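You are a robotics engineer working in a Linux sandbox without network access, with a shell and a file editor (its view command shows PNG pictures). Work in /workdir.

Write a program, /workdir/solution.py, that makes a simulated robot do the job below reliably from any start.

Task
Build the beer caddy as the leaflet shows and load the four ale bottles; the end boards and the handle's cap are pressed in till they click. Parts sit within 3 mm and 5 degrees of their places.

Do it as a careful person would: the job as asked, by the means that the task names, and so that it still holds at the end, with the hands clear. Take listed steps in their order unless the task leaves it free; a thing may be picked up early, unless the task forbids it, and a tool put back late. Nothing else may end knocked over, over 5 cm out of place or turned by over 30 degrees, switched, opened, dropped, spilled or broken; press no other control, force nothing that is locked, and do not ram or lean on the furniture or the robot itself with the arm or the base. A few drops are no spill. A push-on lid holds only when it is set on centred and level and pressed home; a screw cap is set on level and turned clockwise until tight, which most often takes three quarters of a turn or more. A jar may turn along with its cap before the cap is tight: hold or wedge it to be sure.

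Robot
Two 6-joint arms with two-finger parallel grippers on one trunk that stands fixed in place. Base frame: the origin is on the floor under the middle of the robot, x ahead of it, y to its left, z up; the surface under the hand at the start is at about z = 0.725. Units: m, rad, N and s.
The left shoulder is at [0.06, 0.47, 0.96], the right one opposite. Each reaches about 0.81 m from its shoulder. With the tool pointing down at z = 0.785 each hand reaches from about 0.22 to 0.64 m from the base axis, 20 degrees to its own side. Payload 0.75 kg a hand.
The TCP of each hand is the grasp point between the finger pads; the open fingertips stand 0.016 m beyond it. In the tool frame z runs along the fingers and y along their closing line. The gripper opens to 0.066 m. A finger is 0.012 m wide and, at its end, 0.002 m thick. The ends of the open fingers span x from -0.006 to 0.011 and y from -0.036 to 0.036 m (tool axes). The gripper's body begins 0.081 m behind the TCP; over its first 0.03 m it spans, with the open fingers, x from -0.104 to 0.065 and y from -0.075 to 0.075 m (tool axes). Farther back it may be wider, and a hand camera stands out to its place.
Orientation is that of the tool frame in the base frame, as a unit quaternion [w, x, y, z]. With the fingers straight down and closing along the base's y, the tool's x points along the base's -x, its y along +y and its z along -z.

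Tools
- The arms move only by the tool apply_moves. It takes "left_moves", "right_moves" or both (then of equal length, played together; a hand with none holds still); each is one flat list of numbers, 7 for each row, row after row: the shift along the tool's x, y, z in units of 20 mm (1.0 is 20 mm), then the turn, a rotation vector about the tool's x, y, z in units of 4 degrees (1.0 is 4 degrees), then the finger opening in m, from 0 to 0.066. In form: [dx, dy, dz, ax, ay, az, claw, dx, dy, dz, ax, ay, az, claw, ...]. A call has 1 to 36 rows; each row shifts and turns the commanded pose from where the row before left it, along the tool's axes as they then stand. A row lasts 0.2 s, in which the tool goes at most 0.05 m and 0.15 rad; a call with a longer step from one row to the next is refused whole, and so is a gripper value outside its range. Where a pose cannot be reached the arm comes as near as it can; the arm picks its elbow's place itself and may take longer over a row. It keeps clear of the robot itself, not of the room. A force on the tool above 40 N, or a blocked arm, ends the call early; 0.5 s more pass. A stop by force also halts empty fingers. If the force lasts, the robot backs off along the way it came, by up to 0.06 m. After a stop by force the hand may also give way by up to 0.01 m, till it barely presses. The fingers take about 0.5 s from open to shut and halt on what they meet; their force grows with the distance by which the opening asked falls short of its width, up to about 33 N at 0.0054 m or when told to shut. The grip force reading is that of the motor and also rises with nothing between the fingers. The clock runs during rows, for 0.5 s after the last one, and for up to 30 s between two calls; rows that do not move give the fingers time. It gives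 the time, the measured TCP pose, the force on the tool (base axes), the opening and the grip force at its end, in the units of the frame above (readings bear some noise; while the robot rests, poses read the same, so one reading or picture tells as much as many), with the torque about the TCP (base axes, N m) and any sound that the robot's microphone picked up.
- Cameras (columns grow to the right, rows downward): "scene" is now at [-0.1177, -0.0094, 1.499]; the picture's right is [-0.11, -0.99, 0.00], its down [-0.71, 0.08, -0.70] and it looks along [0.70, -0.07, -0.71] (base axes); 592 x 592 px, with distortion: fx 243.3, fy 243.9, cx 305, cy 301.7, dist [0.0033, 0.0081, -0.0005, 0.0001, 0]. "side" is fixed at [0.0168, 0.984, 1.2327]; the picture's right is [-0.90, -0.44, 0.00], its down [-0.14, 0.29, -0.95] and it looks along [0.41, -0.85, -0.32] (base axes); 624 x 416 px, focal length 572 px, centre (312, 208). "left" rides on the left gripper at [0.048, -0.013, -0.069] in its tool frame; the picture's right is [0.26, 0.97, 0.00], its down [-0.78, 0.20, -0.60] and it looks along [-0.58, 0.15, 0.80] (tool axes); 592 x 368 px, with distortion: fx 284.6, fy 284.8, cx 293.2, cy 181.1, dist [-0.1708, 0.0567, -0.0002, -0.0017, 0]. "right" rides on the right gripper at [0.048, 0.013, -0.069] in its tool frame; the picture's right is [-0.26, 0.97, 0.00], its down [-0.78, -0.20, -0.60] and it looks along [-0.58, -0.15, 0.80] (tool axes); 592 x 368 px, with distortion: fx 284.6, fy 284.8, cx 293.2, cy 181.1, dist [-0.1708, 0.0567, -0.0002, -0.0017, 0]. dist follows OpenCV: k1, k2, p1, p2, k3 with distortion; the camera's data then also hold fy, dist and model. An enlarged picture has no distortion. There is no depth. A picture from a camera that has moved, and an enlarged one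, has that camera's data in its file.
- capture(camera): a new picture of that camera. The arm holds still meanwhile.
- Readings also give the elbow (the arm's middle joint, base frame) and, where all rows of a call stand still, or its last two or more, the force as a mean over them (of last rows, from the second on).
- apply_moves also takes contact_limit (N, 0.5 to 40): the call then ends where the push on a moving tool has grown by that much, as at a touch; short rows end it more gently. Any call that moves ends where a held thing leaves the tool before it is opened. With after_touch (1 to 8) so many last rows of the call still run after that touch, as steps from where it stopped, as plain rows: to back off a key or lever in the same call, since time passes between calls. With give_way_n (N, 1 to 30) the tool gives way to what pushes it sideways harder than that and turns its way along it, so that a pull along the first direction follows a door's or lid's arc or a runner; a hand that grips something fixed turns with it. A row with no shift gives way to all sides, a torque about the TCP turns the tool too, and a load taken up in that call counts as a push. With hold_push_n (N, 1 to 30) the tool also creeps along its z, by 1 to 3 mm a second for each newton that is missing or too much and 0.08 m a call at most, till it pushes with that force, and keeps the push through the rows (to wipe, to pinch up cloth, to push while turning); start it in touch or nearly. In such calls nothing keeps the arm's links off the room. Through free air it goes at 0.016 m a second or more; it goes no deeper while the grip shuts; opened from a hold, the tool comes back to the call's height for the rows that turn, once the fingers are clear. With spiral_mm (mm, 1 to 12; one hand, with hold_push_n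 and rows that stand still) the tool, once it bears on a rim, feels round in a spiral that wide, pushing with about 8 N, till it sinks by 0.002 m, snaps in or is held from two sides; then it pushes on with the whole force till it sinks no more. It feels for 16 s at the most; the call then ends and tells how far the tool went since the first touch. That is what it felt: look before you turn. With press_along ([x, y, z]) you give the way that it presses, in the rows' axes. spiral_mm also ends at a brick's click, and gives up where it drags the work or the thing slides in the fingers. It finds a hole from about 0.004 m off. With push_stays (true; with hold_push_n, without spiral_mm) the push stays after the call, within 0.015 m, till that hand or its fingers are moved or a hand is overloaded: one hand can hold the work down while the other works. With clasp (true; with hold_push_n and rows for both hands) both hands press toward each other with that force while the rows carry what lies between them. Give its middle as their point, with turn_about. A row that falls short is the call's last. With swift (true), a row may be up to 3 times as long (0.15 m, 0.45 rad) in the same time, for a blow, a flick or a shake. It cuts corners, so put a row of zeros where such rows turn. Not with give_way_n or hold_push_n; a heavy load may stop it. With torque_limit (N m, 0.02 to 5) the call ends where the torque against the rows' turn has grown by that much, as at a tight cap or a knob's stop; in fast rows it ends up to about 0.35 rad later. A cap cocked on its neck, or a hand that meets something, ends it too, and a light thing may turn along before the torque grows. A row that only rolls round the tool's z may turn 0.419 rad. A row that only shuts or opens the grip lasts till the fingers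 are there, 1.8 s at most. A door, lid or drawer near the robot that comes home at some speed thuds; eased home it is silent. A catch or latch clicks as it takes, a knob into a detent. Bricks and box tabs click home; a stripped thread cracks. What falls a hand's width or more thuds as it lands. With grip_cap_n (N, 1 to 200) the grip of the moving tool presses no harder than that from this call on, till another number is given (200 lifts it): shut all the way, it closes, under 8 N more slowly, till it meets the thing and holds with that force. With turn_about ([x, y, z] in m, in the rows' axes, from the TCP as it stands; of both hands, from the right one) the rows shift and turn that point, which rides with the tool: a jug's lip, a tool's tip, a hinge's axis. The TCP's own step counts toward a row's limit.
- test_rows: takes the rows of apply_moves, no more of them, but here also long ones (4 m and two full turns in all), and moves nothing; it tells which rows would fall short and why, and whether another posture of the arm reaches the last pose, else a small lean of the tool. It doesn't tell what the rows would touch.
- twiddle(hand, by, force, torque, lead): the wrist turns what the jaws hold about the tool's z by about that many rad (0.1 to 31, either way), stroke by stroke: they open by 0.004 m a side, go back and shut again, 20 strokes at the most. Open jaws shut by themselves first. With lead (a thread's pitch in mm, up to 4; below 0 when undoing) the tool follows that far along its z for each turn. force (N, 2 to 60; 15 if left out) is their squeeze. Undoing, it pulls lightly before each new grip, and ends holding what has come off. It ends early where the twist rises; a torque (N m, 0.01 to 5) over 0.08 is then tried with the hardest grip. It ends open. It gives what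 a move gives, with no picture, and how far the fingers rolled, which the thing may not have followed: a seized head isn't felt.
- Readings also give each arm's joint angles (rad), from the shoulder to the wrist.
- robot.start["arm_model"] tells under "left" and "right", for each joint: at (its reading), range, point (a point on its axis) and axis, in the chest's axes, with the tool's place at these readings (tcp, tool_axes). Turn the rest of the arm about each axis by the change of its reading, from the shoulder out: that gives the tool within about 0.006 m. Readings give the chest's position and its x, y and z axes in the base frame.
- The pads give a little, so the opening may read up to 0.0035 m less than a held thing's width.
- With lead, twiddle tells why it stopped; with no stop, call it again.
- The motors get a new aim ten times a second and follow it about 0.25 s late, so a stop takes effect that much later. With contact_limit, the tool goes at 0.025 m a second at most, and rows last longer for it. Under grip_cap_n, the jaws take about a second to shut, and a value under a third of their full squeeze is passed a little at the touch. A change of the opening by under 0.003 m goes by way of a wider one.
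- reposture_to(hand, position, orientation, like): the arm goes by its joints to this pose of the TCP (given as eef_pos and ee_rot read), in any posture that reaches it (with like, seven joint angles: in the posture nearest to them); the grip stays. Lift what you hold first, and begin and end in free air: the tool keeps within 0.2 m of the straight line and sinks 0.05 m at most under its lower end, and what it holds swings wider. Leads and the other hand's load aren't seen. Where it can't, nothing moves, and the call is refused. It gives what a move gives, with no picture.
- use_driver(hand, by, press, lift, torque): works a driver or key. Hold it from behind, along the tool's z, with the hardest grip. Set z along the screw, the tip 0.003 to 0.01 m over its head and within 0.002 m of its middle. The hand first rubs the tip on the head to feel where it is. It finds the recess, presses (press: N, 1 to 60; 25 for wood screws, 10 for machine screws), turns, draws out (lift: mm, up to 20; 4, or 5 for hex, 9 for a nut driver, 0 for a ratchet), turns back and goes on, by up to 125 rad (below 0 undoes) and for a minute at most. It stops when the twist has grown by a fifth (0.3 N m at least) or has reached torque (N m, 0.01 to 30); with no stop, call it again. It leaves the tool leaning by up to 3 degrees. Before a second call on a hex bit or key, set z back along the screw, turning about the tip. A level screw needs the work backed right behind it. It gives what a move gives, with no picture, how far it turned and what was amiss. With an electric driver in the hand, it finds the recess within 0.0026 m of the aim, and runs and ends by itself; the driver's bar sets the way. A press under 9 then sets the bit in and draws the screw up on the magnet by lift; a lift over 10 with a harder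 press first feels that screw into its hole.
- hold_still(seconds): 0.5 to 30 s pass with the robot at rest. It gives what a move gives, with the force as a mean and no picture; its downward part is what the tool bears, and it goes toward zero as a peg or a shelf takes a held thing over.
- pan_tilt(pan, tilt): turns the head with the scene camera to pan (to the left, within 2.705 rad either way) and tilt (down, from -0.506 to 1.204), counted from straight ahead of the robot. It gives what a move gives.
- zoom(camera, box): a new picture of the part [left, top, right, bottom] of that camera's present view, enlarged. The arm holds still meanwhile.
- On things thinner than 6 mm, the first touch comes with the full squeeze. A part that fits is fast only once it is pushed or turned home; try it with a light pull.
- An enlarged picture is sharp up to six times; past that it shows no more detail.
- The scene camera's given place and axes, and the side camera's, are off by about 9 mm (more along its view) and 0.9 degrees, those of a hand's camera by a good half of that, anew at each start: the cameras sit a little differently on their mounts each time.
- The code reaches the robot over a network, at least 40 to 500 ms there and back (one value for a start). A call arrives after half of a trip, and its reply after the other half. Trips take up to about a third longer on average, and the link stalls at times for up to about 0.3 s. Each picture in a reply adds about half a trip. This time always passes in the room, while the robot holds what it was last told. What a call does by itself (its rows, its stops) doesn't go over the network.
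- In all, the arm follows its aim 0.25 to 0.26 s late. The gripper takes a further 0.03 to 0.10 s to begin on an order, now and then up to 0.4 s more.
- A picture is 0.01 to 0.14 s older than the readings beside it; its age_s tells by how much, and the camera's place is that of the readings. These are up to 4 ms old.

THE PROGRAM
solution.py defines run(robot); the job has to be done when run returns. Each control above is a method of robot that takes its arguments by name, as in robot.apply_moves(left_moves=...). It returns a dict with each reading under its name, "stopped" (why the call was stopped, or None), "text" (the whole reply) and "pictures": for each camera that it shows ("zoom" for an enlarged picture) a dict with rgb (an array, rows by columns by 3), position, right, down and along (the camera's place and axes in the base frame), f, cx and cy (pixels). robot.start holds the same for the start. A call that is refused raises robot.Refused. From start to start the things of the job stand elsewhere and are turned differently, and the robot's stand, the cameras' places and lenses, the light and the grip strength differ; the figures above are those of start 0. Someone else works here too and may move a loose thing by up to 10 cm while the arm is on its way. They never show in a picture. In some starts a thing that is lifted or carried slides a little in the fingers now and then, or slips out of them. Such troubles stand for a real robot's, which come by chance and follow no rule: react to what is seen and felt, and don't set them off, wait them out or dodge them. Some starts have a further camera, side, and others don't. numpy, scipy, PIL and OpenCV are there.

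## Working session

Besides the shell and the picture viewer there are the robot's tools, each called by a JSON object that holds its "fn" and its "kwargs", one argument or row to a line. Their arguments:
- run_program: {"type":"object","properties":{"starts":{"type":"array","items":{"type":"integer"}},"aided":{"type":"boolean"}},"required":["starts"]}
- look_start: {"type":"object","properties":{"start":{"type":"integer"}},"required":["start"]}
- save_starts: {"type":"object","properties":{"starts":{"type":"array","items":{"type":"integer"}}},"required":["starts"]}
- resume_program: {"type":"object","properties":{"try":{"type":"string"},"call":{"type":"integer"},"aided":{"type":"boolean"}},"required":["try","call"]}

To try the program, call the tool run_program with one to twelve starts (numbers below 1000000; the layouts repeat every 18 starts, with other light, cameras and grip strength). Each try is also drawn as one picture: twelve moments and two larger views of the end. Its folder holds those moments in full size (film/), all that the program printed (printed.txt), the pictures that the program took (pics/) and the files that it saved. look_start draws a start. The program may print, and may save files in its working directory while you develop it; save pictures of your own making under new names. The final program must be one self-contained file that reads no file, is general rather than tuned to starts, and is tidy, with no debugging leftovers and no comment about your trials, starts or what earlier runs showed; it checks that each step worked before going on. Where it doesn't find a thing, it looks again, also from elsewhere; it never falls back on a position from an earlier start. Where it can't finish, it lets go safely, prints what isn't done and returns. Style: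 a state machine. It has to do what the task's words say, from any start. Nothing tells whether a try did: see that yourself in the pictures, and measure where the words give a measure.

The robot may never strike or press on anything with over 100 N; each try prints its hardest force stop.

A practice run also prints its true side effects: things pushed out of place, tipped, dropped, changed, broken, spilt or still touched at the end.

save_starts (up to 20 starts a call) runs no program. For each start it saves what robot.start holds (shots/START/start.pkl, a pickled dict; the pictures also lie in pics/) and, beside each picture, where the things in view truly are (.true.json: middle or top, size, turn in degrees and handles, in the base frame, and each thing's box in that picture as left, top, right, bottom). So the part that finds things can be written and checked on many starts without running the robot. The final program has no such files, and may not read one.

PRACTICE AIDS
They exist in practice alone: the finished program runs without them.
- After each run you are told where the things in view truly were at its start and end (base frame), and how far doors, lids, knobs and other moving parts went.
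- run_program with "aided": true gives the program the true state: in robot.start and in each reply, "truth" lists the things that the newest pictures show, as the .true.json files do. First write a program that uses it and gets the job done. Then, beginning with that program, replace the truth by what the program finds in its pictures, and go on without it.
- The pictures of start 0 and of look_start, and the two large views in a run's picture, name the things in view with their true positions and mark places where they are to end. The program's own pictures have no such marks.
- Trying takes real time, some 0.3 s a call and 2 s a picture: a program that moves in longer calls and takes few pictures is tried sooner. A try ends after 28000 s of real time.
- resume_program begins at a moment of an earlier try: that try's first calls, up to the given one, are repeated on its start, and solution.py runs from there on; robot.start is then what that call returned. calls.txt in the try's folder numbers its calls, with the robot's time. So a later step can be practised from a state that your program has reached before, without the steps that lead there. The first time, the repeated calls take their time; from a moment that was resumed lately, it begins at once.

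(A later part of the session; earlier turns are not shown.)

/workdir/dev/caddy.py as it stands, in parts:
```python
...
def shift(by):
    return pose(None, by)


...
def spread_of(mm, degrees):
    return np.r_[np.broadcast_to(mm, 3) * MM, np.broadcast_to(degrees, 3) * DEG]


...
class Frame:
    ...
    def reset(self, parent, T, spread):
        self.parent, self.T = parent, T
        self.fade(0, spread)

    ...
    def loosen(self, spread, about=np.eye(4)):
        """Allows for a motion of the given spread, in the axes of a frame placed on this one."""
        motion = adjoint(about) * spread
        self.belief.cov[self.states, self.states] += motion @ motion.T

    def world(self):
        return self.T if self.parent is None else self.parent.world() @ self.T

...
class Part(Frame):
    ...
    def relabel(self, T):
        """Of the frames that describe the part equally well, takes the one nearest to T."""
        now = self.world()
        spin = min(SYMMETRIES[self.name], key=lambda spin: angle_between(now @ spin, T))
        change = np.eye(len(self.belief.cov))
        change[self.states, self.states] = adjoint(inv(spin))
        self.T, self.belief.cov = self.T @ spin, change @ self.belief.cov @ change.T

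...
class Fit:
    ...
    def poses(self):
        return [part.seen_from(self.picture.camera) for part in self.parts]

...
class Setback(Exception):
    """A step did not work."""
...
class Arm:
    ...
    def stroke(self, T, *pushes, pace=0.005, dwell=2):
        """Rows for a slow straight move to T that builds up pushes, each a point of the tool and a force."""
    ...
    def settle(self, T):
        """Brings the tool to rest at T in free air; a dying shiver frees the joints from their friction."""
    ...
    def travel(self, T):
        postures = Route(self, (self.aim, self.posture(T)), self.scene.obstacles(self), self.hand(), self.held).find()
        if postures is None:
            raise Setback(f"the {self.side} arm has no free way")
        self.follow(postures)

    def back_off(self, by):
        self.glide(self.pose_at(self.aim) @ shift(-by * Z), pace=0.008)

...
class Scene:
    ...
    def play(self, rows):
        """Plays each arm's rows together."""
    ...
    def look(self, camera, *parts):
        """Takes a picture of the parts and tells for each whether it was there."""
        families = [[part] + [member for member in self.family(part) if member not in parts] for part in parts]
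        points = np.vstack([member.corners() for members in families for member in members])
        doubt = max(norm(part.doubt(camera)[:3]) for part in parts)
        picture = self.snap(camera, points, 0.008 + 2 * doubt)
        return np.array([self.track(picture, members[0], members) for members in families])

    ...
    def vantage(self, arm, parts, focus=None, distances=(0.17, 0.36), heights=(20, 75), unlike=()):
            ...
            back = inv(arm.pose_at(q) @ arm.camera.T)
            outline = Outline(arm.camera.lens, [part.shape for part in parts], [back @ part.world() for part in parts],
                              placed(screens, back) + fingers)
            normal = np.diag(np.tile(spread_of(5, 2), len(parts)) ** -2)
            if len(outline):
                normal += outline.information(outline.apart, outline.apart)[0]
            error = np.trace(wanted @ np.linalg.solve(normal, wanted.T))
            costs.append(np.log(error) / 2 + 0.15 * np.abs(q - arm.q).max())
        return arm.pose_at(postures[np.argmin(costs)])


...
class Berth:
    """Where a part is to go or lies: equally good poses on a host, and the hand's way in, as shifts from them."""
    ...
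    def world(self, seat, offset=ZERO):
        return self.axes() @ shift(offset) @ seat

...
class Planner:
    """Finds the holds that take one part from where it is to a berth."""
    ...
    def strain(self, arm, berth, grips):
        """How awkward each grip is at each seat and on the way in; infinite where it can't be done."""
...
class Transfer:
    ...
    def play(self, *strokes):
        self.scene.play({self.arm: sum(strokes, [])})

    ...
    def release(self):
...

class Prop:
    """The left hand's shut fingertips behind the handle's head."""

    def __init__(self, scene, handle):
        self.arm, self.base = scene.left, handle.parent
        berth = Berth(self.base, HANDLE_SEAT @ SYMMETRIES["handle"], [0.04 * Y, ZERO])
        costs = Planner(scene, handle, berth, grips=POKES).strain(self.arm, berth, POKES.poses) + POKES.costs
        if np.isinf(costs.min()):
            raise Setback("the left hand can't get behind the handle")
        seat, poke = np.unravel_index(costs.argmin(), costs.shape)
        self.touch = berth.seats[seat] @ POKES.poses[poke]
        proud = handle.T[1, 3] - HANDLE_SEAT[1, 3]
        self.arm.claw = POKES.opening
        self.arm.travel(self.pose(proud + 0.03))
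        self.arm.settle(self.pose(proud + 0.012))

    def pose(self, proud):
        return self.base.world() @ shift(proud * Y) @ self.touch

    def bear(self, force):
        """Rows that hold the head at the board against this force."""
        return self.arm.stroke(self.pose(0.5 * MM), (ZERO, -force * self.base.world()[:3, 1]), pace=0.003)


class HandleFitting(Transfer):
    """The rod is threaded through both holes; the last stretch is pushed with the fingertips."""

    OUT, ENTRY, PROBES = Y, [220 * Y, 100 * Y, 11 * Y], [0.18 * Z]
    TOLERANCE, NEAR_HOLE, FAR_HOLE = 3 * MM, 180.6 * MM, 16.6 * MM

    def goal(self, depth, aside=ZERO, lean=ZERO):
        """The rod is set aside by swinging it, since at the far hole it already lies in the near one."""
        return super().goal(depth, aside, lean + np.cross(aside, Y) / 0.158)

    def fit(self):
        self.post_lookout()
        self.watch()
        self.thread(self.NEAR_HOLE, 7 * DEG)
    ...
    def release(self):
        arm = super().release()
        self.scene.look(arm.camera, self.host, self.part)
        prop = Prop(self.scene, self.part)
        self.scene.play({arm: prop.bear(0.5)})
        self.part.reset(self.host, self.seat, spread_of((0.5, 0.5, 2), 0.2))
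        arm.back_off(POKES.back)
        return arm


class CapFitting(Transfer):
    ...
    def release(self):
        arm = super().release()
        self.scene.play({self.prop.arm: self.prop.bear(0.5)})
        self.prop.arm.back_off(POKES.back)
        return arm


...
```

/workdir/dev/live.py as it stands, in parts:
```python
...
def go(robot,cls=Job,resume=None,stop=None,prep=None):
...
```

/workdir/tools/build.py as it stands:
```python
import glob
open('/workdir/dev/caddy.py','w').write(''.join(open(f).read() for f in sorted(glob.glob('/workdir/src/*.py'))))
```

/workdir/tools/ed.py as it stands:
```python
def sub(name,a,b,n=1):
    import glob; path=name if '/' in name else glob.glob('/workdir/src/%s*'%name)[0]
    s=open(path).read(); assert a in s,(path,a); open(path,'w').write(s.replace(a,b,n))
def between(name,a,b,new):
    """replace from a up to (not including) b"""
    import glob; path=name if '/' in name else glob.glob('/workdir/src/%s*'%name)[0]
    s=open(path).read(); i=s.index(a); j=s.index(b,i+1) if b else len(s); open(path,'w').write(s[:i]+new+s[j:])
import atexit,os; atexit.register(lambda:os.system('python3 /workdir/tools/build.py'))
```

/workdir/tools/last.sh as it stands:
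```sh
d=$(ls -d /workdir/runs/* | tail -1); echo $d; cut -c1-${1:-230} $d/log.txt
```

```bash
cd /workdir/tools; python3 - <<'E'
from ed import *
between('j','class Prop:','class HandleFitting','''class Prop:
    """The left hand's shut fingertips behind the handle's head."""

    def __init__(self, scene, handle):
        self.scene, self.arm, self.handle, self.base = scene, scene.left, handle, handle.parent
        berth = Berth(self.base, HANDLE_SEAT @ SYMMETRIES["handle"], [0.04 * Y, ZERO])
        costs = Planner(scene, handle, berth, grips=POKES).strain(self.arm, berth, POKES.poses) + POKES.costs
        if np.isinf(costs.min()):
            raise Setback("the left hand can't get behind the handle")
        seat, poke = np.unravel_index(costs.argmin(), costs.shape)
        self.touch = berth.seats[seat] @ POKES.poses[poke]
        self.arm.claw = POKES.opening
        self.arm.travel(self.pose(self.proud() + 0.03))
        self.arm.settle(self.pose(self.proud() + 0.012))

    def proud(self):
        return self.handle.T[1, 3] - HANDLE_SEAT[1, 3]

    def pose(self, proud):
        return self.base.world() @ shift(proud * Y) @ self.touch

    def bear(self, force):
        """Rows that hold the head at the board against this force."""
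        return self.arm.stroke(self.pose(-MM), (ZERO, -force * self.base.world()[:3, 1]), pace=0.003)

    def push_home(self):
        for force in (0.6, 1.2, 1.8):
            self.scene.play({self.arm: self.bear(force)})
            self.handle.loosen(spread_of((1, 1, 10), 0.5))
            self.handle.relabel(self.base.world() @ HANDLE_SEAT)
            self.handle.pin(self.base, HANDLE_SEAT, spread_of((1, 1, 2), (0.3, 0.3, 90)))
            if self.scene.look(self.scene.head, self.base, self.handle).all() and self.proud() < 1.5 * MM:
                break
        self.arm.back_off(POKES.back)


''')
between('j','        prop = Prop(self.scene, self.part)','        return arm','        Prop(self.scene, self.part).push_home()\n')
between('j','        self.scene.play({self.prop.arm: self.prop.bear(0.5)})','        return arm','        self.prop.push_home()\n')
sub('j','''        arm = super().release()
        self.prop.push_home()''','''        arm = super().release()
        self.part.reset(self.prop.handle, CAP_ON_HANDLE, spread_of(0.5, 1))
        self.prop.push_home()''')
E
cd ..; cat > solution.py <<'E'
import sys; sys.path.insert(0,'/workdir/dev')
from live import *
def run(robot): go(robot,Aided,('035_start0',326))
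E
```

```text
(no output)
```

{"fn": "resume_program", "kwargs": {
  "try": "035_start0",
  "call": 326
}}

```text
start 0: the program ran to its end; ended at 748 s after 19 calls; force stops 0; side effects: none; picture: runs/036_start0/film.png
truly, at the start (base frame, m): caddy base middle [0.505, -0.047, 0.736], turned -89.0 degrees; caddy slat middle [0.455, 0.195, 0.753], turned -89.0 degrees; caddy slat middle [0.5, 0.195, 0.753], turned -89.0 degrees; caddy handle middle [0.401, 0.188, 0.751], turned 1.0 degrees; ale bottle middle [0.435, -0.204, 0.828], turned -90.0 degrees; ale bottle middle [0.455, -0.314, 0.828], turned -164.0 degrees; ale bottle middle [0.539, -0.2, 0.828], turned -94.0 degrees; ale bottle middle [0.582, -0.294, 0.828], turned -174.0 degrees; caddy end board middle [0.547, 0.196, 0.837], turned 1.0 degrees; caddy end board middle [0.597, 0.196, 0.837], turned 1.0 degrees; handle end cap middle [0.367, -0.261, 0.734], turned 41.0 degrees; mill hopper middle [0.44, -0.425, 0.752], turned -90.0 degrees; mill spindle middle [0.565, -0.43, 0.791], turned -90.0 degrees; spindle rest middle [0.565, -0.43, 0.733], turned -90.0 degrees; parts rack middle [0.495, 0.195, 0.745], turned -89.0 degrees; mill drawer middle [0.428, -0.52, 0.746], turned -90.0 degrees
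truly, at the end (base frame, m): caddy base middle [0.411, -0.032, 0.736], turned -91.0 degrees; caddy slat middle [0.49, -0.034, 0.807], turned -91.0 degrees; caddy slat middle [0.332, -0.03, 0.807], turned -91.0 degrees; caddy handle middle [0.411, -0.031, 0.918], turned -1.0 degrees; ale bottle middle [0.435, -0.204, 0.828], turned -90.0 degrees; ale bottle middle [0.455, -0.314, 0.828], turned -164.0 degrees; ale bottle middle [0.539, -0.2, 0.828], turned -94.0 degrees; ale bottle middle [0.582, -0.294, 0.828], turned -174.0 degrees; caddy end board middle [0.409, -0.114, 0.838], turned -91.0 degrees; caddy end board middle [0.413, 0.05, 0.838], turned 89.0 degrees; handle end cap middle [0.367, -0.261, 0.734], turned 41.0 degrees; parts rack middle [0.496, 0.195, 0.745], turned -89.0 degrees; whole butter stick middle [0.39, 0.4, 0.747], turned -90.0 degrees; leaflet middle [0.726, -0.018, 0.83], turned -88.0 degrees
DONE 5
```

```bash
cd /workdir; ls -l --time-style=full-iso runs/036_start0/state_326.pkl; sh tools/last.sh 170 | grep -v "see .* ok " | sed 's/doubt \[[^]]*\]//' | head -150
```

```text
-rw-r--r-- 1 agent agent 621826 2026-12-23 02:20:15.897164918 +0000 runs/036_start0/state_326.pkl
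/workdir/runs/036_start0
RELEASE call 326 t 0 cpu 0 the handle 
  grip left 327 0.048 -> 48.2
CHECK call 338 t 730 cpu 1 the handle 
  seated? [-0.8 -0.8 -3.5 -0.  -0.1 -1.1]
  seated? [-0.8 -0.8 -3.5 -0.   0.  -1.1]
  seated? [-1.1 -1.3 -3.7 -0.1 -0.  -0.9]
CHECK: the handle doesn't sit in its place
RECOVER call 345 t 748 cpu 3 the handle 
GIVE_UP call 345 t 748 cpu 3 the handle 
END DONE call 345 t 748 cpu 3 finished 5
```

```bash
cd /workdir && wc -l src/*.py && cat src/j_skill.py
```

```text
  144 src/a_math.py
  307 src/b_shapes.py
  114 src/c_picture.py
   66 src/d_linkage.py
  238 src/e_belief.py
  276 src/f_arm.py
  153 src/g_scene.py
  204 src/i_plan.py
  418 src/j_skill.py
  189 src/k_job.py
 2109 total
# ---------------------------------------------------------------- moving one part

HANDLE_SEAT = pose(rot(np.pi / 2 * X), (0, 0.088, 0.195))
CAP_ON_HANDLE = shift(0.181 * Z)


class Transfer:
    """Takes one part to its berth; this plain kind sets it down on the bench.

    A depth is the part's distance from its seat along OUT. PROBES are the points that lead the way in.
    """

    OUT, ENTRY, PROBES = Z, [28 * Z, ZERO], [ZERO]
    TOLERANCE = 12 * MM

    def __init__(self, scene, title, part, host, seat):
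        self.scene, self.title, self.part, self.host, self.seat = scene, title, part, host, seat
        self.berth = Berth(host, seat @ SYMMETRIES[part.name], list(np.array(self.entry()) * MM))
        self.grips, self.cost, self.holds, self.cameras = GRIPS[part.name], np.inf, [], []
        self.lead, self.out = np.mean(self.PROBES, 0), np.array(self.OUT)

    def entry(self):
        return self.ENTRY

    @property
    def arm(self):
        return self.scene.holder(self.part)

    def plan(self, ignore=()):
        plan = Planner(self.scene, self.part, self.berth, ignore).best()
        if plan:
            self.cost, self.holds, self.seat = plan.cost, plan.holds, plan.seat
        return bool(plan)

    def is_between_fingers(self, arm):
        return -6 * MM < arm.width - self.grips.width < 4 * MM

    def close_on(self, hold):
        """Goes to the part, makes sure that it is still there and shuts the fingers on it."""
        scene, part, arm = self.scene, self.part, hold.arm
        part.relabel(hold.at)
        expected, ready = part.middle(), hold.grip @ shift(-self.grips.back * Z)
        arm.claw = self.grips.opening
        arm.travel(part.world() @ ready)
        scene.unsettle(part, 1, 0.5)
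        if not scene.look(arm.camera, part).all() and not scene.look(scene.head, part).all():
            raise Setback(f"the {part.name} is no longer seen where it was")
        if norm(part.middle() - expected) > 0.015:
            raise Setback(f"the {part.name} has moved")
        arm.settle(part.world() @ ready)
        arm.glide(part.world() @ hold.grip)
        if arm.miss(part.world() @ hold.grip) > 2.5 * MM:
            arm.glide(part.world() @ hold.grip)
        arm.grip(0)
        if not self.is_between_fingers(arm):
            raise Setback(f"the fingers shut to {arm.width / MM:.0f} mm, not on the {part.name}")

    def seize(self, arm):
        self.part.attach(arm.tool)
        self.part.loosen(spread_of((1.5, 2, 1.5), 2.5), inv(self.part.T))
        arm.held = self.part

    def let_go(self, arm):
        arm.held, arm.thrust = None, np.zeros(6)
        arm.grip(self.grips.opening)

    def grasp(self):
        arm = self.holds[0].arm
        self.scene.other(arm).retire()
        self.close_on(self.holds[0])
        self.seize(arm)
        arm.glide(shift(LIFTS[self.part.name] * Z) @ arm.pose_at(arm.aim), pace=0.006)
        self.check_hold()
        self.scene.look(arm.camera, self.part)

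    def check_hold(self):
        if not self.is_between_fingers(self.arm):
            raise Setback(f"the {self.part.name} has left the fingers")

    def hand_over(self):
        scene, giver, hold = self.scene, self.arm, self.holds[1]
        giver.travel(giver.bringing(hold.at))
        self.check_hold()
        scene.unsettle(self.part, 2, 2)
        scene.look(giver.camera, self.part)
        if not scene.view(hold.arm, self.part).all():
            raise Setback(f"the {self.part.name} isn't seen in the {giver.side} hand")
        self.close_on(hold)
        self.seize(hold.arm)
        self.let_go(giver)
        giver.back_off(self.grips.back)
        giver.retire()
        self.check_hold()
        scene.look(hold.arm.camera, self.part)

    def carry(self):
        scene, arm = self.scene, self.arm
        scene.other(arm).retire()
        arm.travel(arm.bringing(self.berth.gate(self.seat)))
        self.check_hold()
        self.cameras = [arm.camera, scene.head]
        scene.unsettle(self.part, 2, 2)

    def post_lookout(self):
        """Sends the free hand to where its camera sees the part against the caddy."""
        scene, arm, free = self.scene, self.arm, self.scene.other(self.arm)
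        arm.bound_for = [arm.posture(arm.bringing(self.berth.world(self.seat, by))) for by in self.berth.entry]
        try:
            free.claw = OPEN
            focus = apply(self.part.world(), self.lead)
            free.travel(scene.vantage(free, (self.host, self.part), focus, distances=(0.2, 0.45), heights=(10, 70)))
            self.cameras = [free.camera, arm.camera, scene.head]
        finally:
            arm.bound_for = []

    def watch(self):
        """Measures the held part against the caddy."""
        self.check_hold()
        self.scene.unsettle(self.part, 0.8, 0.8)
        self.scene.unsettle(self.host, 0.5, 0.2)
        seen = np.any([self.scene.look(camera, self.host, self.part) for camera in self.cameras], 0)
        if not seen.all():
            raise Setback(f"the {self.part.name if seen[0] else 'caddy'} isn't seen where it was")

    def offsets(self):
        """Where the probes are from their seats, in the host's axes."""
        return apply(self.part.seen_from(self.host), self.PROBES) - apply(self.seat, self.PROBES)

    def depth(self):
        return (self.offsets() @ self.out).max()

    def goal(self, depth, aside=ZERO, lean=ZERO):
        """The tool's pose that holds the part at this depth, set aside and leaning about its lead."""
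        leaning = turn(lean, apply(self.seat, self.lead)) @ self.seat
        return self.arm.bringing(self.berth.world(leaning, depth * self.out + aside))

    def hover(self, depth, within, aside=ZERO, lean=ZERO):
        """Lines the part up in free air."""
        for _ in range(4):
            self.arm.settle(self.goal(depth, aside, lean))
            self.watch()
            if np.abs((self.offsets() - depth * self.out - aside) / within).max() < MM:
                break

    def bear(self, depth, force, aside=ZERO, lean=ZERO, drag=ZERO, dwell=2):
        """Rows that take the part to a depth and press it on with force, and sideways with drag."""
        axes, lead = self.berth.axes()[:3, :3], apply(self.part.T, self.lead)
        return self.arm.stroke(self.goal(depth, aside, lean), (ZERO, -force * axes @ self.out), (lead, axes @ drag),
                               pace=0.003 if force else 0.005, dwell=dwell)

    def play(self, *strokes):
        self.scene.play({self.arm: sum(strokes, [])})

    def hook(self, gate, forces, start, end, lean):
        """Sets the part on the rim at depth gate, draws it from start to end so that it drops in, and rights it."""
        (touch, press), way = forces, unit(end - start)
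        self.play(self.bear(gate, touch, start, lean), self.bear(gate - MM, touch, end, lean, 0.35 * touch * way))
        self.play(self.bear(gate - MM, (touch + press) / 2, drag=0.25 * touch * way), self.bear(gate - 3 * MM, press))

    def wiggle(self, depth, force, ways, reach):
        """Rows that rub the part to and fro on what stops it."""
        return sum([self.bear(depth, force, sign * reach * way, drag=0.3 * force * sign * way, dwell=0)
                    for way in ways for sign in (1, -1)], []) + self.bear(depth, force)

    def is_past(self, gate):
        self.watch()
        return self.depth() < gate - 2 * MM

    def rub_in(self, gate, force, ways, attempts):
        """Rubs the part about till it is past a narrow place at depth gate; tells whether it is."""
        for attempt in range(attempts):
            if self.is_past(gate):
                return True
            spin = rot(0.6 * attempt * self.out * (len(ways) > 2))
            self.play(self.wiggle(min(self.depth(), gate + 2 * MM) - 2 * MM, force, np.array(ways) @ spin,
                                  (1 + 0.5 * attempt) * MM))
        return self.is_past(gate)

    def pass_gate(self, gate, force, ways):
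        self.play(self.bear(gate - 5 * MM, 0), self.bear(gate - 3 * MM, force / 2))
        if not self.rub_in(gate, force, ways, 6):
            raise Setback(f"the {self.part.name} doesn't go in")

    def press_home(self, clicks):
        """Presses harder and harder till there is a click beyond those counted."""
        for force in (5, 8, 11, 15, 20):
            if self.scene.clicks == clicks:
                self.play(self.bear(0, force, dwell=3))
        self.play(self.bear(0, WEIGHTS[self.part.name]))
        if self.scene.clicks == clicks:
            raise Setback(f"the {self.part.name} didn't click")

    def fit(self):
        for camera in self.cameras:
            self.scene.look(camera, self.part)
        self.arm.settle(self.goal(0.012))
        self.play(self.bear(0, WEIGHTS[self.part.name] + 0.5))

    def release(self):
        arm = self.arm
        self.part.attach(self.host)
        self.part.loosen(spread_of(1.5, 1.5))
        self.let_go(arm)
        if self.host is None:
            self.part.pin(None, self.seat, spread_of((50, 50, 0.2), (0.05, 0.05, 30)))
        arm.back_off(self.grips.back)
        return arm

    def withdraw(self):
        """Takes the held part back out along its way in, if it is on that way."""
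        offset, entry = self.offsets().mean(0), self.berth.entry
        depth, last = offset @ self.out, np.max(np.array(entry) @ self.out)
        if depth < last - 0.005 and norm(offset - depth * self.out) < 0.02:
            way = self.berth.axes()[:3, :3] @ self.out * (last - depth)
            self.arm.glide(shift(way) @ self.arm.tool.world())

    def is_seated(self):
        self.part.relabel(self.berth.world(self.seat))
        middle = shift(self.part.shape.middle())
        error = twist_of(inv(self.seat @ middle) @ self.part.seen_from(self.host) @ middle) * measurable(self.part)
        return norm(error[:3]) < self.TOLERANCE and norm(error[3:]) < 5 * DEG

    def check(self, arm):
        """Tells from a fresh view whether the part sits in its place."""
        parts, tried = [part for part in (self.host, self.part) if part], []
        for _ in range(3):
            if self.scene.view(arm, *parts, unlike=tried).all() and self.is_seated():
                return True
            tried.append(arm.q)
        return False


class BoardFitting(Transfer):
    """The slot is barely wider than the board: one edge goes in first and is slid up to the wall."""

    ENTRY, PROBES = [40 * Z, ZERO], [0.04 * X, -0.04 * X]
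    TOLERANCE, RIM = 3 * MM, 13 * MM

    def fit(self):
        scene, clicks = self.scene, self.scene.clicks
        self.post_lookout()
        self.watch()
        way = Y if self.arm is scene.left else -Y
        lean = 6 * DEG * np.cross(Z, way)
        for start, end in ((-2, 0.7), (-2.5, 1.5), (-3, 0), (-2, 2)):
            self.hover(self.RIM + 6 * MM, (1.2, 1.2, 3), start * MM * way, lean)
            self.hook(self.RIM, (2, 4), start * MM * way, end * MM * way, lean)
            if self.rub_in(self.RIM - 0.5 * MM, 3, [X, Y], 2):
                return self.press_home(clicks)
            self.arm.glide(self.goal(self.RIM + 10 * MM))
        raise Setback("the board doesn't go into its slot")


class SlatFitting(Transfer):
    """The slat has to enter the boards' notches, and then its own notches have to take the boards."""

    ENTRY, PROBES = [65 * Z, ZERO], [0.082 * Y, -0.082 * Y]
    TOLERANCE = 3 * MM

    def fit(self):
        self.post_lookout()
        self.watch()
        self.hover(0.045, (1.2, 1.5, 3))
        self.pass_gate(0.0387, 2.5, [Y, X])
        self.pass_gate(0.0183, 2.5, [X, Y])
        self.pass_gate(0.0035, 3.5, [X, Y])


class Prop:
    """The left hand's shut fingertips behind the handle's head."""

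    def __init__(self, scene, handle):
        self.scene, self.arm, self.handle, self.base = scene, scene.left, handle, handle.parent
        berth = Berth(self.base, HANDLE_SEAT @ SYMMETRIES["handle"], [0.04 * Y, ZERO])
        costs = Planner(scene, handle, berth, grips=POKES).strain(self.arm, berth, POKES.poses) + POKES.costs
        if np.isinf(costs.min()):
            raise Setback("the left hand can't get behind the handle")
        seat, poke = np.unravel_index(costs.argmin(), costs.shape)
        self.touch = berth.seats[seat] @ POKES.poses[poke]
        self.arm.claw = POKES.opening
        self.arm.travel(self.pose(self.proud() + 0.03))
        self.arm.settle(self.pose(self.proud() + 0.012))

    def proud(self):
        return self.handle.T[1, 3] - HANDLE_SEAT[1, 3]

    def pose(self, proud):
        return self.base.world() @ shift(proud * Y) @ self.touch

    def bear(self, force):
        """Rows that hold the head at the board against this force."""
        return self.arm.stroke(self.pose(-MM), (ZERO, -force * self.base.world()[:3, 1]), pace=0.003)

    def push_home(self):
        for force in (0.6, 1.2, 1.8):
            self.scene.play({self.arm: self.bear(force)})
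            self.handle.loosen(spread_of((1, 1, 10), 0.5))
            self.handle.relabel(self.base.world() @ HANDLE_SEAT)
            self.handle.pin(self.base, HANDLE_SEAT, spread_of((1, 1, 2), (0.3, 0.3, 90)))
            if self.scene.look(self.scene.head, self.base, self.handle).all() and self.proud() < 1.5 * MM:
                break
        self.arm.back_off(POKES.back)


class HandleFitting(Transfer):
    """The rod is threaded through both holes; the last stretch is pushed with the fingertips."""

    OUT, ENTRY, PROBES = Y, [220 * Y, 100 * Y, 11 * Y], [0.18 * Z]
    TOLERANCE, NEAR_HOLE, FAR_HOLE = 3 * MM, 180.6 * MM, 16.6 * MM

    def goal(self, depth, aside=ZERO, lean=ZERO):
        """The rod is set aside by swinging it, since at the far hole it already lies in the near one."""
        return super().goal(depth, aside, lean + np.cross(aside, Y) / 0.158)

    def fit(self):
        self.post_lookout()
        self.watch()
        self.thread(self.NEAR_HOLE, 7 * DEG)
        for depth in (0.13, 0.08):
            self.play(self.bear(depth, 0))
            if not self.is_past(depth + 0.015):
                raise Setback("the handle binds in the first hole")
        self.thread(self.FAR_HOLE, 0)

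    def thread(self, gate, tilt):
        """Puts the thin tip into a hole and then hooks in the rod's shoulder, which meets the board at depth gate."""
        trim = ZERO
        for way in (-Z, -Z, X, -Z, -X, Z) * 2:
            lean, start = tilt * np.cross(Y, way), (-1.2 if tilt else -2) * MM * way
            if tilt and self.depth() > gate + 11 * MM:
                self.play(self.bear(gate + 26 * MM, 0, lean=lean))
                self.hover(gate + 24 * MM, (2, 4, 2), lean=lean)
            elif self.depth() > gate + 11 * MM:
                self.play(self.bear(gate + 20 * MM, 0, trim))
                self.watch()
            else:
                self.play(self.bear(gate + 9 * MM, 0, trim, lean))
            self.play(self.bear(gate + 4 * MM, 0, trim, lean))
            inside = self.is_past(gate + 13 * MM)
            trim = np.clip(trim - 0.5 * self.offsets()[0] * (X + Z), -4 * MM, 4 * MM)
            if inside:
                self.hook(gate, (0.6, 1), trim + start, trim - start, lean)
                if self.is_past(gate):
                    return
                if self.depth() < gate - 0.8 * MM:
                    self.play(self.bear(gate - 5 * MM, 1))
                    if self.is_past(gate):
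                        return
        raise Setback("the handle doesn't go through the hole")

    def release(self):
        arm = super().release()
        self.scene.look(arm.camera, self.host, self.part)
        Prop(self.scene, self.part).push_home()
        return arm


class CapFitting(Transfer):
    """The right hand presses the cap on while the left one backs the handle's head."""

    OUT, ENTRY = -Y, [-40 * Y, ZERO]
    TOLERANCE, TIP = 4 * MM, 13 * MM
    prop, push = None, 0

    def bear(self, depth, force, *more, **options):
        self.push = force
        return super().bear(depth, force, *more, **options)

    def play(self, *strokes):
        self.scene.play({self.arm: sum(strokes, []), self.prop.arm: self.prop.bear(self.push)})

    def fit(self):
        scene, clicks = self.scene, self.scene.clicks
        self.post_lookout()
        self.watch()
        self.cameras = [self.arm.camera, scene.head]
        self.prop = Prop(scene, scene.named("handle")[0])
        for way in (-Z, X, Z, -X) * 2:
            lean = -10 * DEG * np.cross(self.out, way)
            self.hover(self.TIP + 9 * MM, (1.2, 3, 1.2), -2 * MM * way, lean)
            self.hook(self.TIP, (1, 2), -2 * MM * way, MM * way, lean)
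            if self.rub_in(self.TIP - MM, 2, round_about(Y), 1):
                return self.press_home(clicks)
            self.play(self.bear(self.TIP + 10 * MM, 0))
        raise Setback("the cap doesn't go onto the handle")

    def release(self):
        arm = super().release()
        self.part.reset(self.prop.handle, CAP_ON_HANDLE, spread_of(0.5, 1))
        self.prop.push_home()
        return arm


def round_about(axis):
    return np.array([rot(k * np.pi / 3 * axis) @ X for k in range(3)])


class BottleFitting(Transfer):
    """The bottle comes in over the slat and goes down between it and the handle."""

    TOLERANCE, RIM = 3 * MM, 12 * MM

    def entry(self):
        return [(40 * np.sign(self.seat[0, 3]), 0, 112), 105 * Z, 50 * Z, ZERO]

    def fit(self):
        self.post_lookout()
        self.watch()
        self.hover(0.11, (3, 3, 4), 14 * MM * np.sign(self.seat[0, 3]) * X)
        self.play(self.bear(0.103, 0))
        self.watch()
        self.pass_gate(0.093, 1, [X])
        self.play(self.bear(self.RIM + 6 * MM, 0))
        self.watch()
        self.pass_gate(self.RIM, 1.5, round_about(Z))
        self.play(self.bear(0, WEIGHTS["bottle"]))
```

```bash
cd /workdir && cat src/k_job.py && cat dev/live.py && cat solution.py && cat tools/ed.py
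```

```text
# ---------------------------------------------------------------- the job

LEAFLET = [
    ("the right end board", "board", BoardFitting, shift((0, -0.082, 0.009))),
    ("the left end board", "board", BoardFitting, shift((0, 0.082, 0.009))),
    ("the back slat", "slat", SlatFitting, shift((0.0787, 0, 0.063))),
    ("the front slat", "slat", SlatFitting, shift((-0.0787, 0, 0.063))),
    ("the handle", "handle", HandleFitting, HANDLE_SEAT),
    ("the handle's cap", "cap", CapFitting, HANDLE_SEAT @ CAP_ON_HANDLE),
    ("the back left bottle", "bottle", BottleFitting, shift((0.041, 0.035, 0.01))),
    ("the back right bottle", "bottle", BottleFitting, shift((0.041, -0.035, 0.01))),
    ("the front left bottle", "bottle", BottleFitting, shift((-0.041, 0.035, 0.01))),
    ("the front right bottle", "bottle", BottleFitting, shift((-0.041, -0.035, 0.01))),
]

State = enum.Enum("State", "SURVEY CALIBRATE CHOOSE LOCATE PLAN GRASP HAND_OVER CARRY FIT RELEASE CHECK INSPECT "
                           "RECOVER GIVE_UP DONE")


class Job:
    """The state machine. Each state is a method of the same name that returns the next state."""

    def __init__(self, robot):
        self.scene, self.state = Scene(robot), State.SURVEY
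        self.base = self.station = self.transfer = self.checker = None
        self.finished, self.setbacks = {}, 0

    def step(self):
        try:
            self.state = getattr(self, self.state.name.lower())()
        except (Setback, self.scene.robot.Refused) as trouble:
            print(f"{self.state.name}: {trouble}")
            self.setbacks += 1
            self.state = State.RECOVER if self.setbacks < 8 else State.GIVE_UP

    def loose(self, *names):
        """The parts of these kinds that are still to be built in, the nearest first."""
        built_in = [transfer.part for transfer in self.finished.values()]
        return sorted((part for part in self.scene.parts if part.name in names and part not in built_in),
                      key=lambda part: part.middle()[0] - 0.3 * part.middle()[1])

    def nearer_arm(self, part):
        return self.scene.left if part.middle()[1] > 0 else self.scene.right

    def survey(self):
        raise NotImplementedError

    def calibrate(self):
        """Each hand's camera learns its place from the fingers, and its arm's errors from views of the base."""
        scene = self.scene
        for arm in scene.arms:
            if arm.slop:
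                picture = scene.snap(arm.camera, apply(arm.tool.world(), arm.fingers.shape.edges[:, :3]), 0.012)
                scene.belief.fit(picture, [arm.fingers], list, 0.5)
                tried, good = [], 0
                while good < 4:
                    good += scene.view(arm, self.base, distances=(0.24, 0.42), heights=(35, 85), unlike=tried[-3:]).all()
                    tried.append(arm.q)
                    if len(tried) > good + 3:
                        raise Setback("the base isn't seen where it was")
                arm.retire()
                arm.slop = 0
        rack_y = scene.named("rack")[0].middle()[1]
        self.station = shift((max(scene.room[0, 3] + 0.102, 0.34), np.clip(0, rack_y - 0.25, rack_y - 0.218), BENCH_Z))
        return State.CHOOSE

    def choose(self):
        """Takes up the next thing to do: making room, moving the base within reach, or a step of the leaflet."""
        scene = self.scene
        if "the base" not in self.finished:
            for part in self.loose("bottle") + self.loose("cap"):
                if self.station_gap(part.name, part.middle()) < -0.005:
                    if not self.put_aside(part):
                        raise Setback(f"there is no place to put the {part.name} aside")
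                    return State.LOCATE
            self.transfer = Transfer(scene, "the base", self.base, None, self.station)
            return State.LOCATE
        self.base.relabel(self.station)
        for title, name, kind, seat in LEAFLET:
            if title not in self.finished:
                self.transfer = kind(scene, title, self.loose(name)[0], self.base, seat)
                return State.LOCATE
        return State.INSPECT

    def station_gap(self, name, spots):
        """How far a part that stands at these spots keeps out of the room needed for building."""
        half = (0.15, 0.165) if name == "bottle" else (0.135, 0.15)
        return (np.abs(spots - self.station[:3, 3])[..., :2] - half).max(-1)

    def free_spots(self, part):
        """Spots on the bench, to the right of the station, where the part could wait; the best first."""
        room, radius = self.scene.room, part.shape.corners[:, 0].max()
        spots = apply(room, list(itertools.product(np.arange(0.015 + radius, 0.295, 0.01), np.arange(-0.56, -0.1, 0.01), [0])))
        gaps = np.min([np.abs(apply(inv(self.base.world()), spots)[:, :2]).max(1) - 0.1 - radius,
                       spots[:, 1] - room[1, 3] + 0.59 - radius,
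                       self.station_gap(part.name, spots) + 0.015,
                       *(np.linalg.norm((spots - other.middle())[:, :2], axis=1) - 0.03 - radius
                         for other in self.loose("bottle", "cap") if other is not part)], 0)
        ways = np.linalg.norm((spots - part.middle())[:, :2], axis=1)
        costs = ways - 6 * np.minimum(gaps, 0.05) + spots[:, 0] * (1 if part.name == "cap" else -1)
        costs[(gaps < 0.015) | (ways < 0.04) | (spots[:, 1] > self.station[1, 3] - 0.09)] = np.inf
        while np.isfinite(costs.min()):
            spot = spots[costs.argmin()]
            costs[np.linalg.norm(spots - spot, axis=1) < 0.035] = np.inf
            yield shift(spot)

    def put_aside(self, part, helps=lambda: True):
        """Takes up moving the part to a free spot where that helps; tells whether there is one."""
        was, options = part.T, []
        for rank, spot in enumerate(itertools.islice(self.free_spots(part), 14)):
            part.T = spot
            useful = helps()
            part.T = was
            transfer = Transfer(self.scene, None, part, None, spot)
            if useful and transfer.plan():
                options.append((transfer.cost + 0.7 * rank, transfer))
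                if transfer.cost < 4 or len(options) == 4:
                    break
        if options:
            self.transfer = min(options, key=lambda option: option[0])[1]
        return bool(options)

    def locate(self):
        part = self.transfer.part
        arm = self.nearer_arm(part)
        self.scene.other(arm).retire()
        self.scene.unsettle(part, 1, 0.5)
        if not self.scene.view(arm, part).all():
            self.find(part)
        return State.PLAN

    def plan(self):
        transfer = self.transfer
        if transfer.plan():
            if not transfer.arm:
                return State.GRASP
            return State.CARRY if len(transfer.holds) == 1 else State.HAND_OVER
        bottles = [part for part in self.loose("bottle") if part is not transfer.part]
        if bottles and not transfer.arm and transfer.plan(ignore=bottles):
            for count in range(1, len(bottles) + 1):
                for first, *others in itertools.permutations(bottles, count):
                    if transfer.plan([first, *others]) and self.put_aside(first, lambda: transfer.plan(others)):
                        return State.LOCATE
        raise Setback(f"there is no way to move the {transfer.part.name}")

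    def grasp(self):
        self.transfer.grasp()
        return State.PLAN

    def hand_over(self):
        self.transfer.hand_over()
        return State.PLAN

    def carry(self):
        self.transfer.carry()
        return State.FIT

    def fit(self):
        self.transfer.fit()
        return State.RELEASE

    def release(self):
        self.checker = self.transfer.release()
        return State.CHECK

    def check(self):
        transfer = self.transfer
        if not transfer.check(self.checker):
            raise Setback(f"the {transfer.part.name} doesn't sit in its place")
        if transfer.title:
            self.finished[transfer.title], self.setbacks = transfer, 0
        return State.CHOOSE

    def inspect(self):
        for arm in self.scene.arms:
            arm.retire()
        return State.DONE

    def recover(self):
        return State.GIVE_UP

    def give_up(self):
        return State.DONE


def run(robot):
    job = Job(robot)
    while job.state is not State.DONE:
        job.step()
"""runs the job with logging, saving of states, and optional truth"""
from off import *
import glob
def log_methods():
    def wrap(cls,name,after):
        f=getattr(cls,name)
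        def g(self,*a,**k):
            r=f(self,*a,**k); after(self,*a); return r
        setattr(cls,name,g)
    def w(T,*a):
        e=rotvec((T.part.seen_from(T.host)@inv(T.seat))[:3,:3])/DEG
        print('  watch',Rec.cur.n,'off',*(T.offsets()*1e3).round(1),'rot',e.round(1),'doubt',(T.part.doubt(T.host,shift(T.lead))*1e3).round(1)[:3],'caddy',(T.host.T[:2,3]*1e3).round(1),(rotvec(T.host.T[:3,:3])[2]/DEG).round(1))
    wrap(Transfer,'watch',w)
    wrap(Arm,'grip',lambda a,o:print('  grip',a.side,Rec.cur.n,o,'->',round(a.width*1e3,1)))
    wrap(Transfer,'hook',lambda T,*a:print('  hook',Rec.cur.n,a[2]*1e3,a[3]*1e3))
    wrap(Transfer,'wiggle',lambda T,*a:print('  wiggle',a[0]*1e3//.1/10,a[1],a[3]*1e3))
    def seated(T):
        m=shift(T.part.shape.middle()); print('  seated?',(twist_of(inv(T.seat@m)@T.part.seen_from(T.host)@m)/[MM,MM,MM,DEG,DEG,DEG]).round(1))
    wrap(Transfer,'is_seated',seated)
    _t=Scene.track
    def track(S,pic,part,members):
        b=part.seen_from(pic.camera)@shift(part.shape.middle()); SH.clear(); r=_t(S,pic,part,members)
        d=twist_of(inv(b)@part.seen_from(pic.camera)@shift(part.shape.middle()))
        print('      see',Rec.cur.n,pic.camera.name,part.name,'ok' if r else 'NO',' '.join(SH),'moved %.1f mm %.1f deg'%(norm(d[:3])*1e3,norm(d[3:])/DEG)); return r
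    Scene.track=track; _r=Fit.run
    def run(F):
        s=_r(F); SH.append('%.2f/%d/z%.0f'%(s or 0,len(F.outline),norm(F.moved))); return s
    Fit.run=run
SH=[]; VERBOSE[0]=False; log_methods()
def near_truth(J,part):
    c=[T for k,T in truth_objs(list(J.scene.robot.truth)+[dict(name='parts rack',centre=[9,9,9],yaw=0)]) if k==part.name]
    return c and min(c,key=lambda T:norm(T[:3,3]-part.world()[:3,3]))
class Aided(Job):
    def survey(J):
        S=J.scene
        for a in S.arms: a.retire()
        th=S.robot.capture(camera='scene')['truth']; o=[np.array(t['centre'][:2])-lay.ref[t['name']] for t in th if t['name'] in lay.ref][0]
        populate(S,th,o,spread_of((4,4,.5),(.2,.2,1.5))); J.base,=S.named('base'); S.named('handle')[0].loosen(spread_of(3,1))
        S.look(S.head,J.base); return State.CALIBRATE
    def find(J,part): raise Setback('lost '+part.name)
def go(robot,cls=Job,resume=None,stop=None,prep=None):
    if resume:
        Rec(robot,resume[1]); J=pickle.load(open(glob.glob('/workdir/runs/%s*/state_%d.pkl'%resume)[0],'rb'))
        for p in J.scene.parts: p.shape=SHAPES[p.name]
        if J.transfer: J.transfer.grips=GRIPS[J.transfer.part.name]
    else: J=cls(Rec(robot))
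    if prep: prep(J)
    R=Rec.cur; out=R.out
    try:
        while J.state is not State.DONE:
            T=J.transfer; extra=''
            if J.state in (State.GRASP,State.HAND_OVER): extra=' > '.join('%s%s z%s'%(h.arm.side[0],(h.grip[:3,3]*1e3).round().astype(int),(h.at@h.grip)[:3,2].round(1))+str(h.posture().round(1)) for h in T.holds)
            print(J.state.name,'call',R.n,'t',round(R.t),'cpu',round(time.process_time()),T and (T.title or 'aside '+T.part.name),extra)
            pickle.dump(J,open('state_%d.pkl'%R.n,'wb'))
            if stop and stop(J) or os.path.exists('/workdir/STOP'): break
            J.step()
    except Exception:
        import traceback; traceback.print_exc(file=sys.stdout); traceback.print_exc(limit=-1,file=out)
    print('END',J.state.name,'call',R.n,'t',round(R.t),'cpu',round(time.process_time()),'finished',len(J.finished)); print(J.state.name,len(J.finished),file=out)
import sys; sys.path.insert(0,'/workdir/dev')
from live import *
def run(robot): go(robot,Aided,('035_start0',326))
def sub(name,a,b,n=1):
    import glob; path=name if '/' in name else glob.glob('/workdir/src/%s*'%name)[0]
    s=open(path).read(); assert a in s,(path,a); open(path,'w').write(s.replace(a,b,n))
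def between(name,a,b,new):
    """replace from a up to (not including) b"""
    import glob; path=name if '/' in name else glob.glob('/workdir/src/%s*'%name)[0]
    s=open(path).read(); i=s.index(a); j=s.index(b,i+1) if b else len(s); open(path,'w').write(s[:i]+new+s[j:])
import atexit,os; atexit.register(lambda:os.system('python3 /workdir/tools/build.py'))
```

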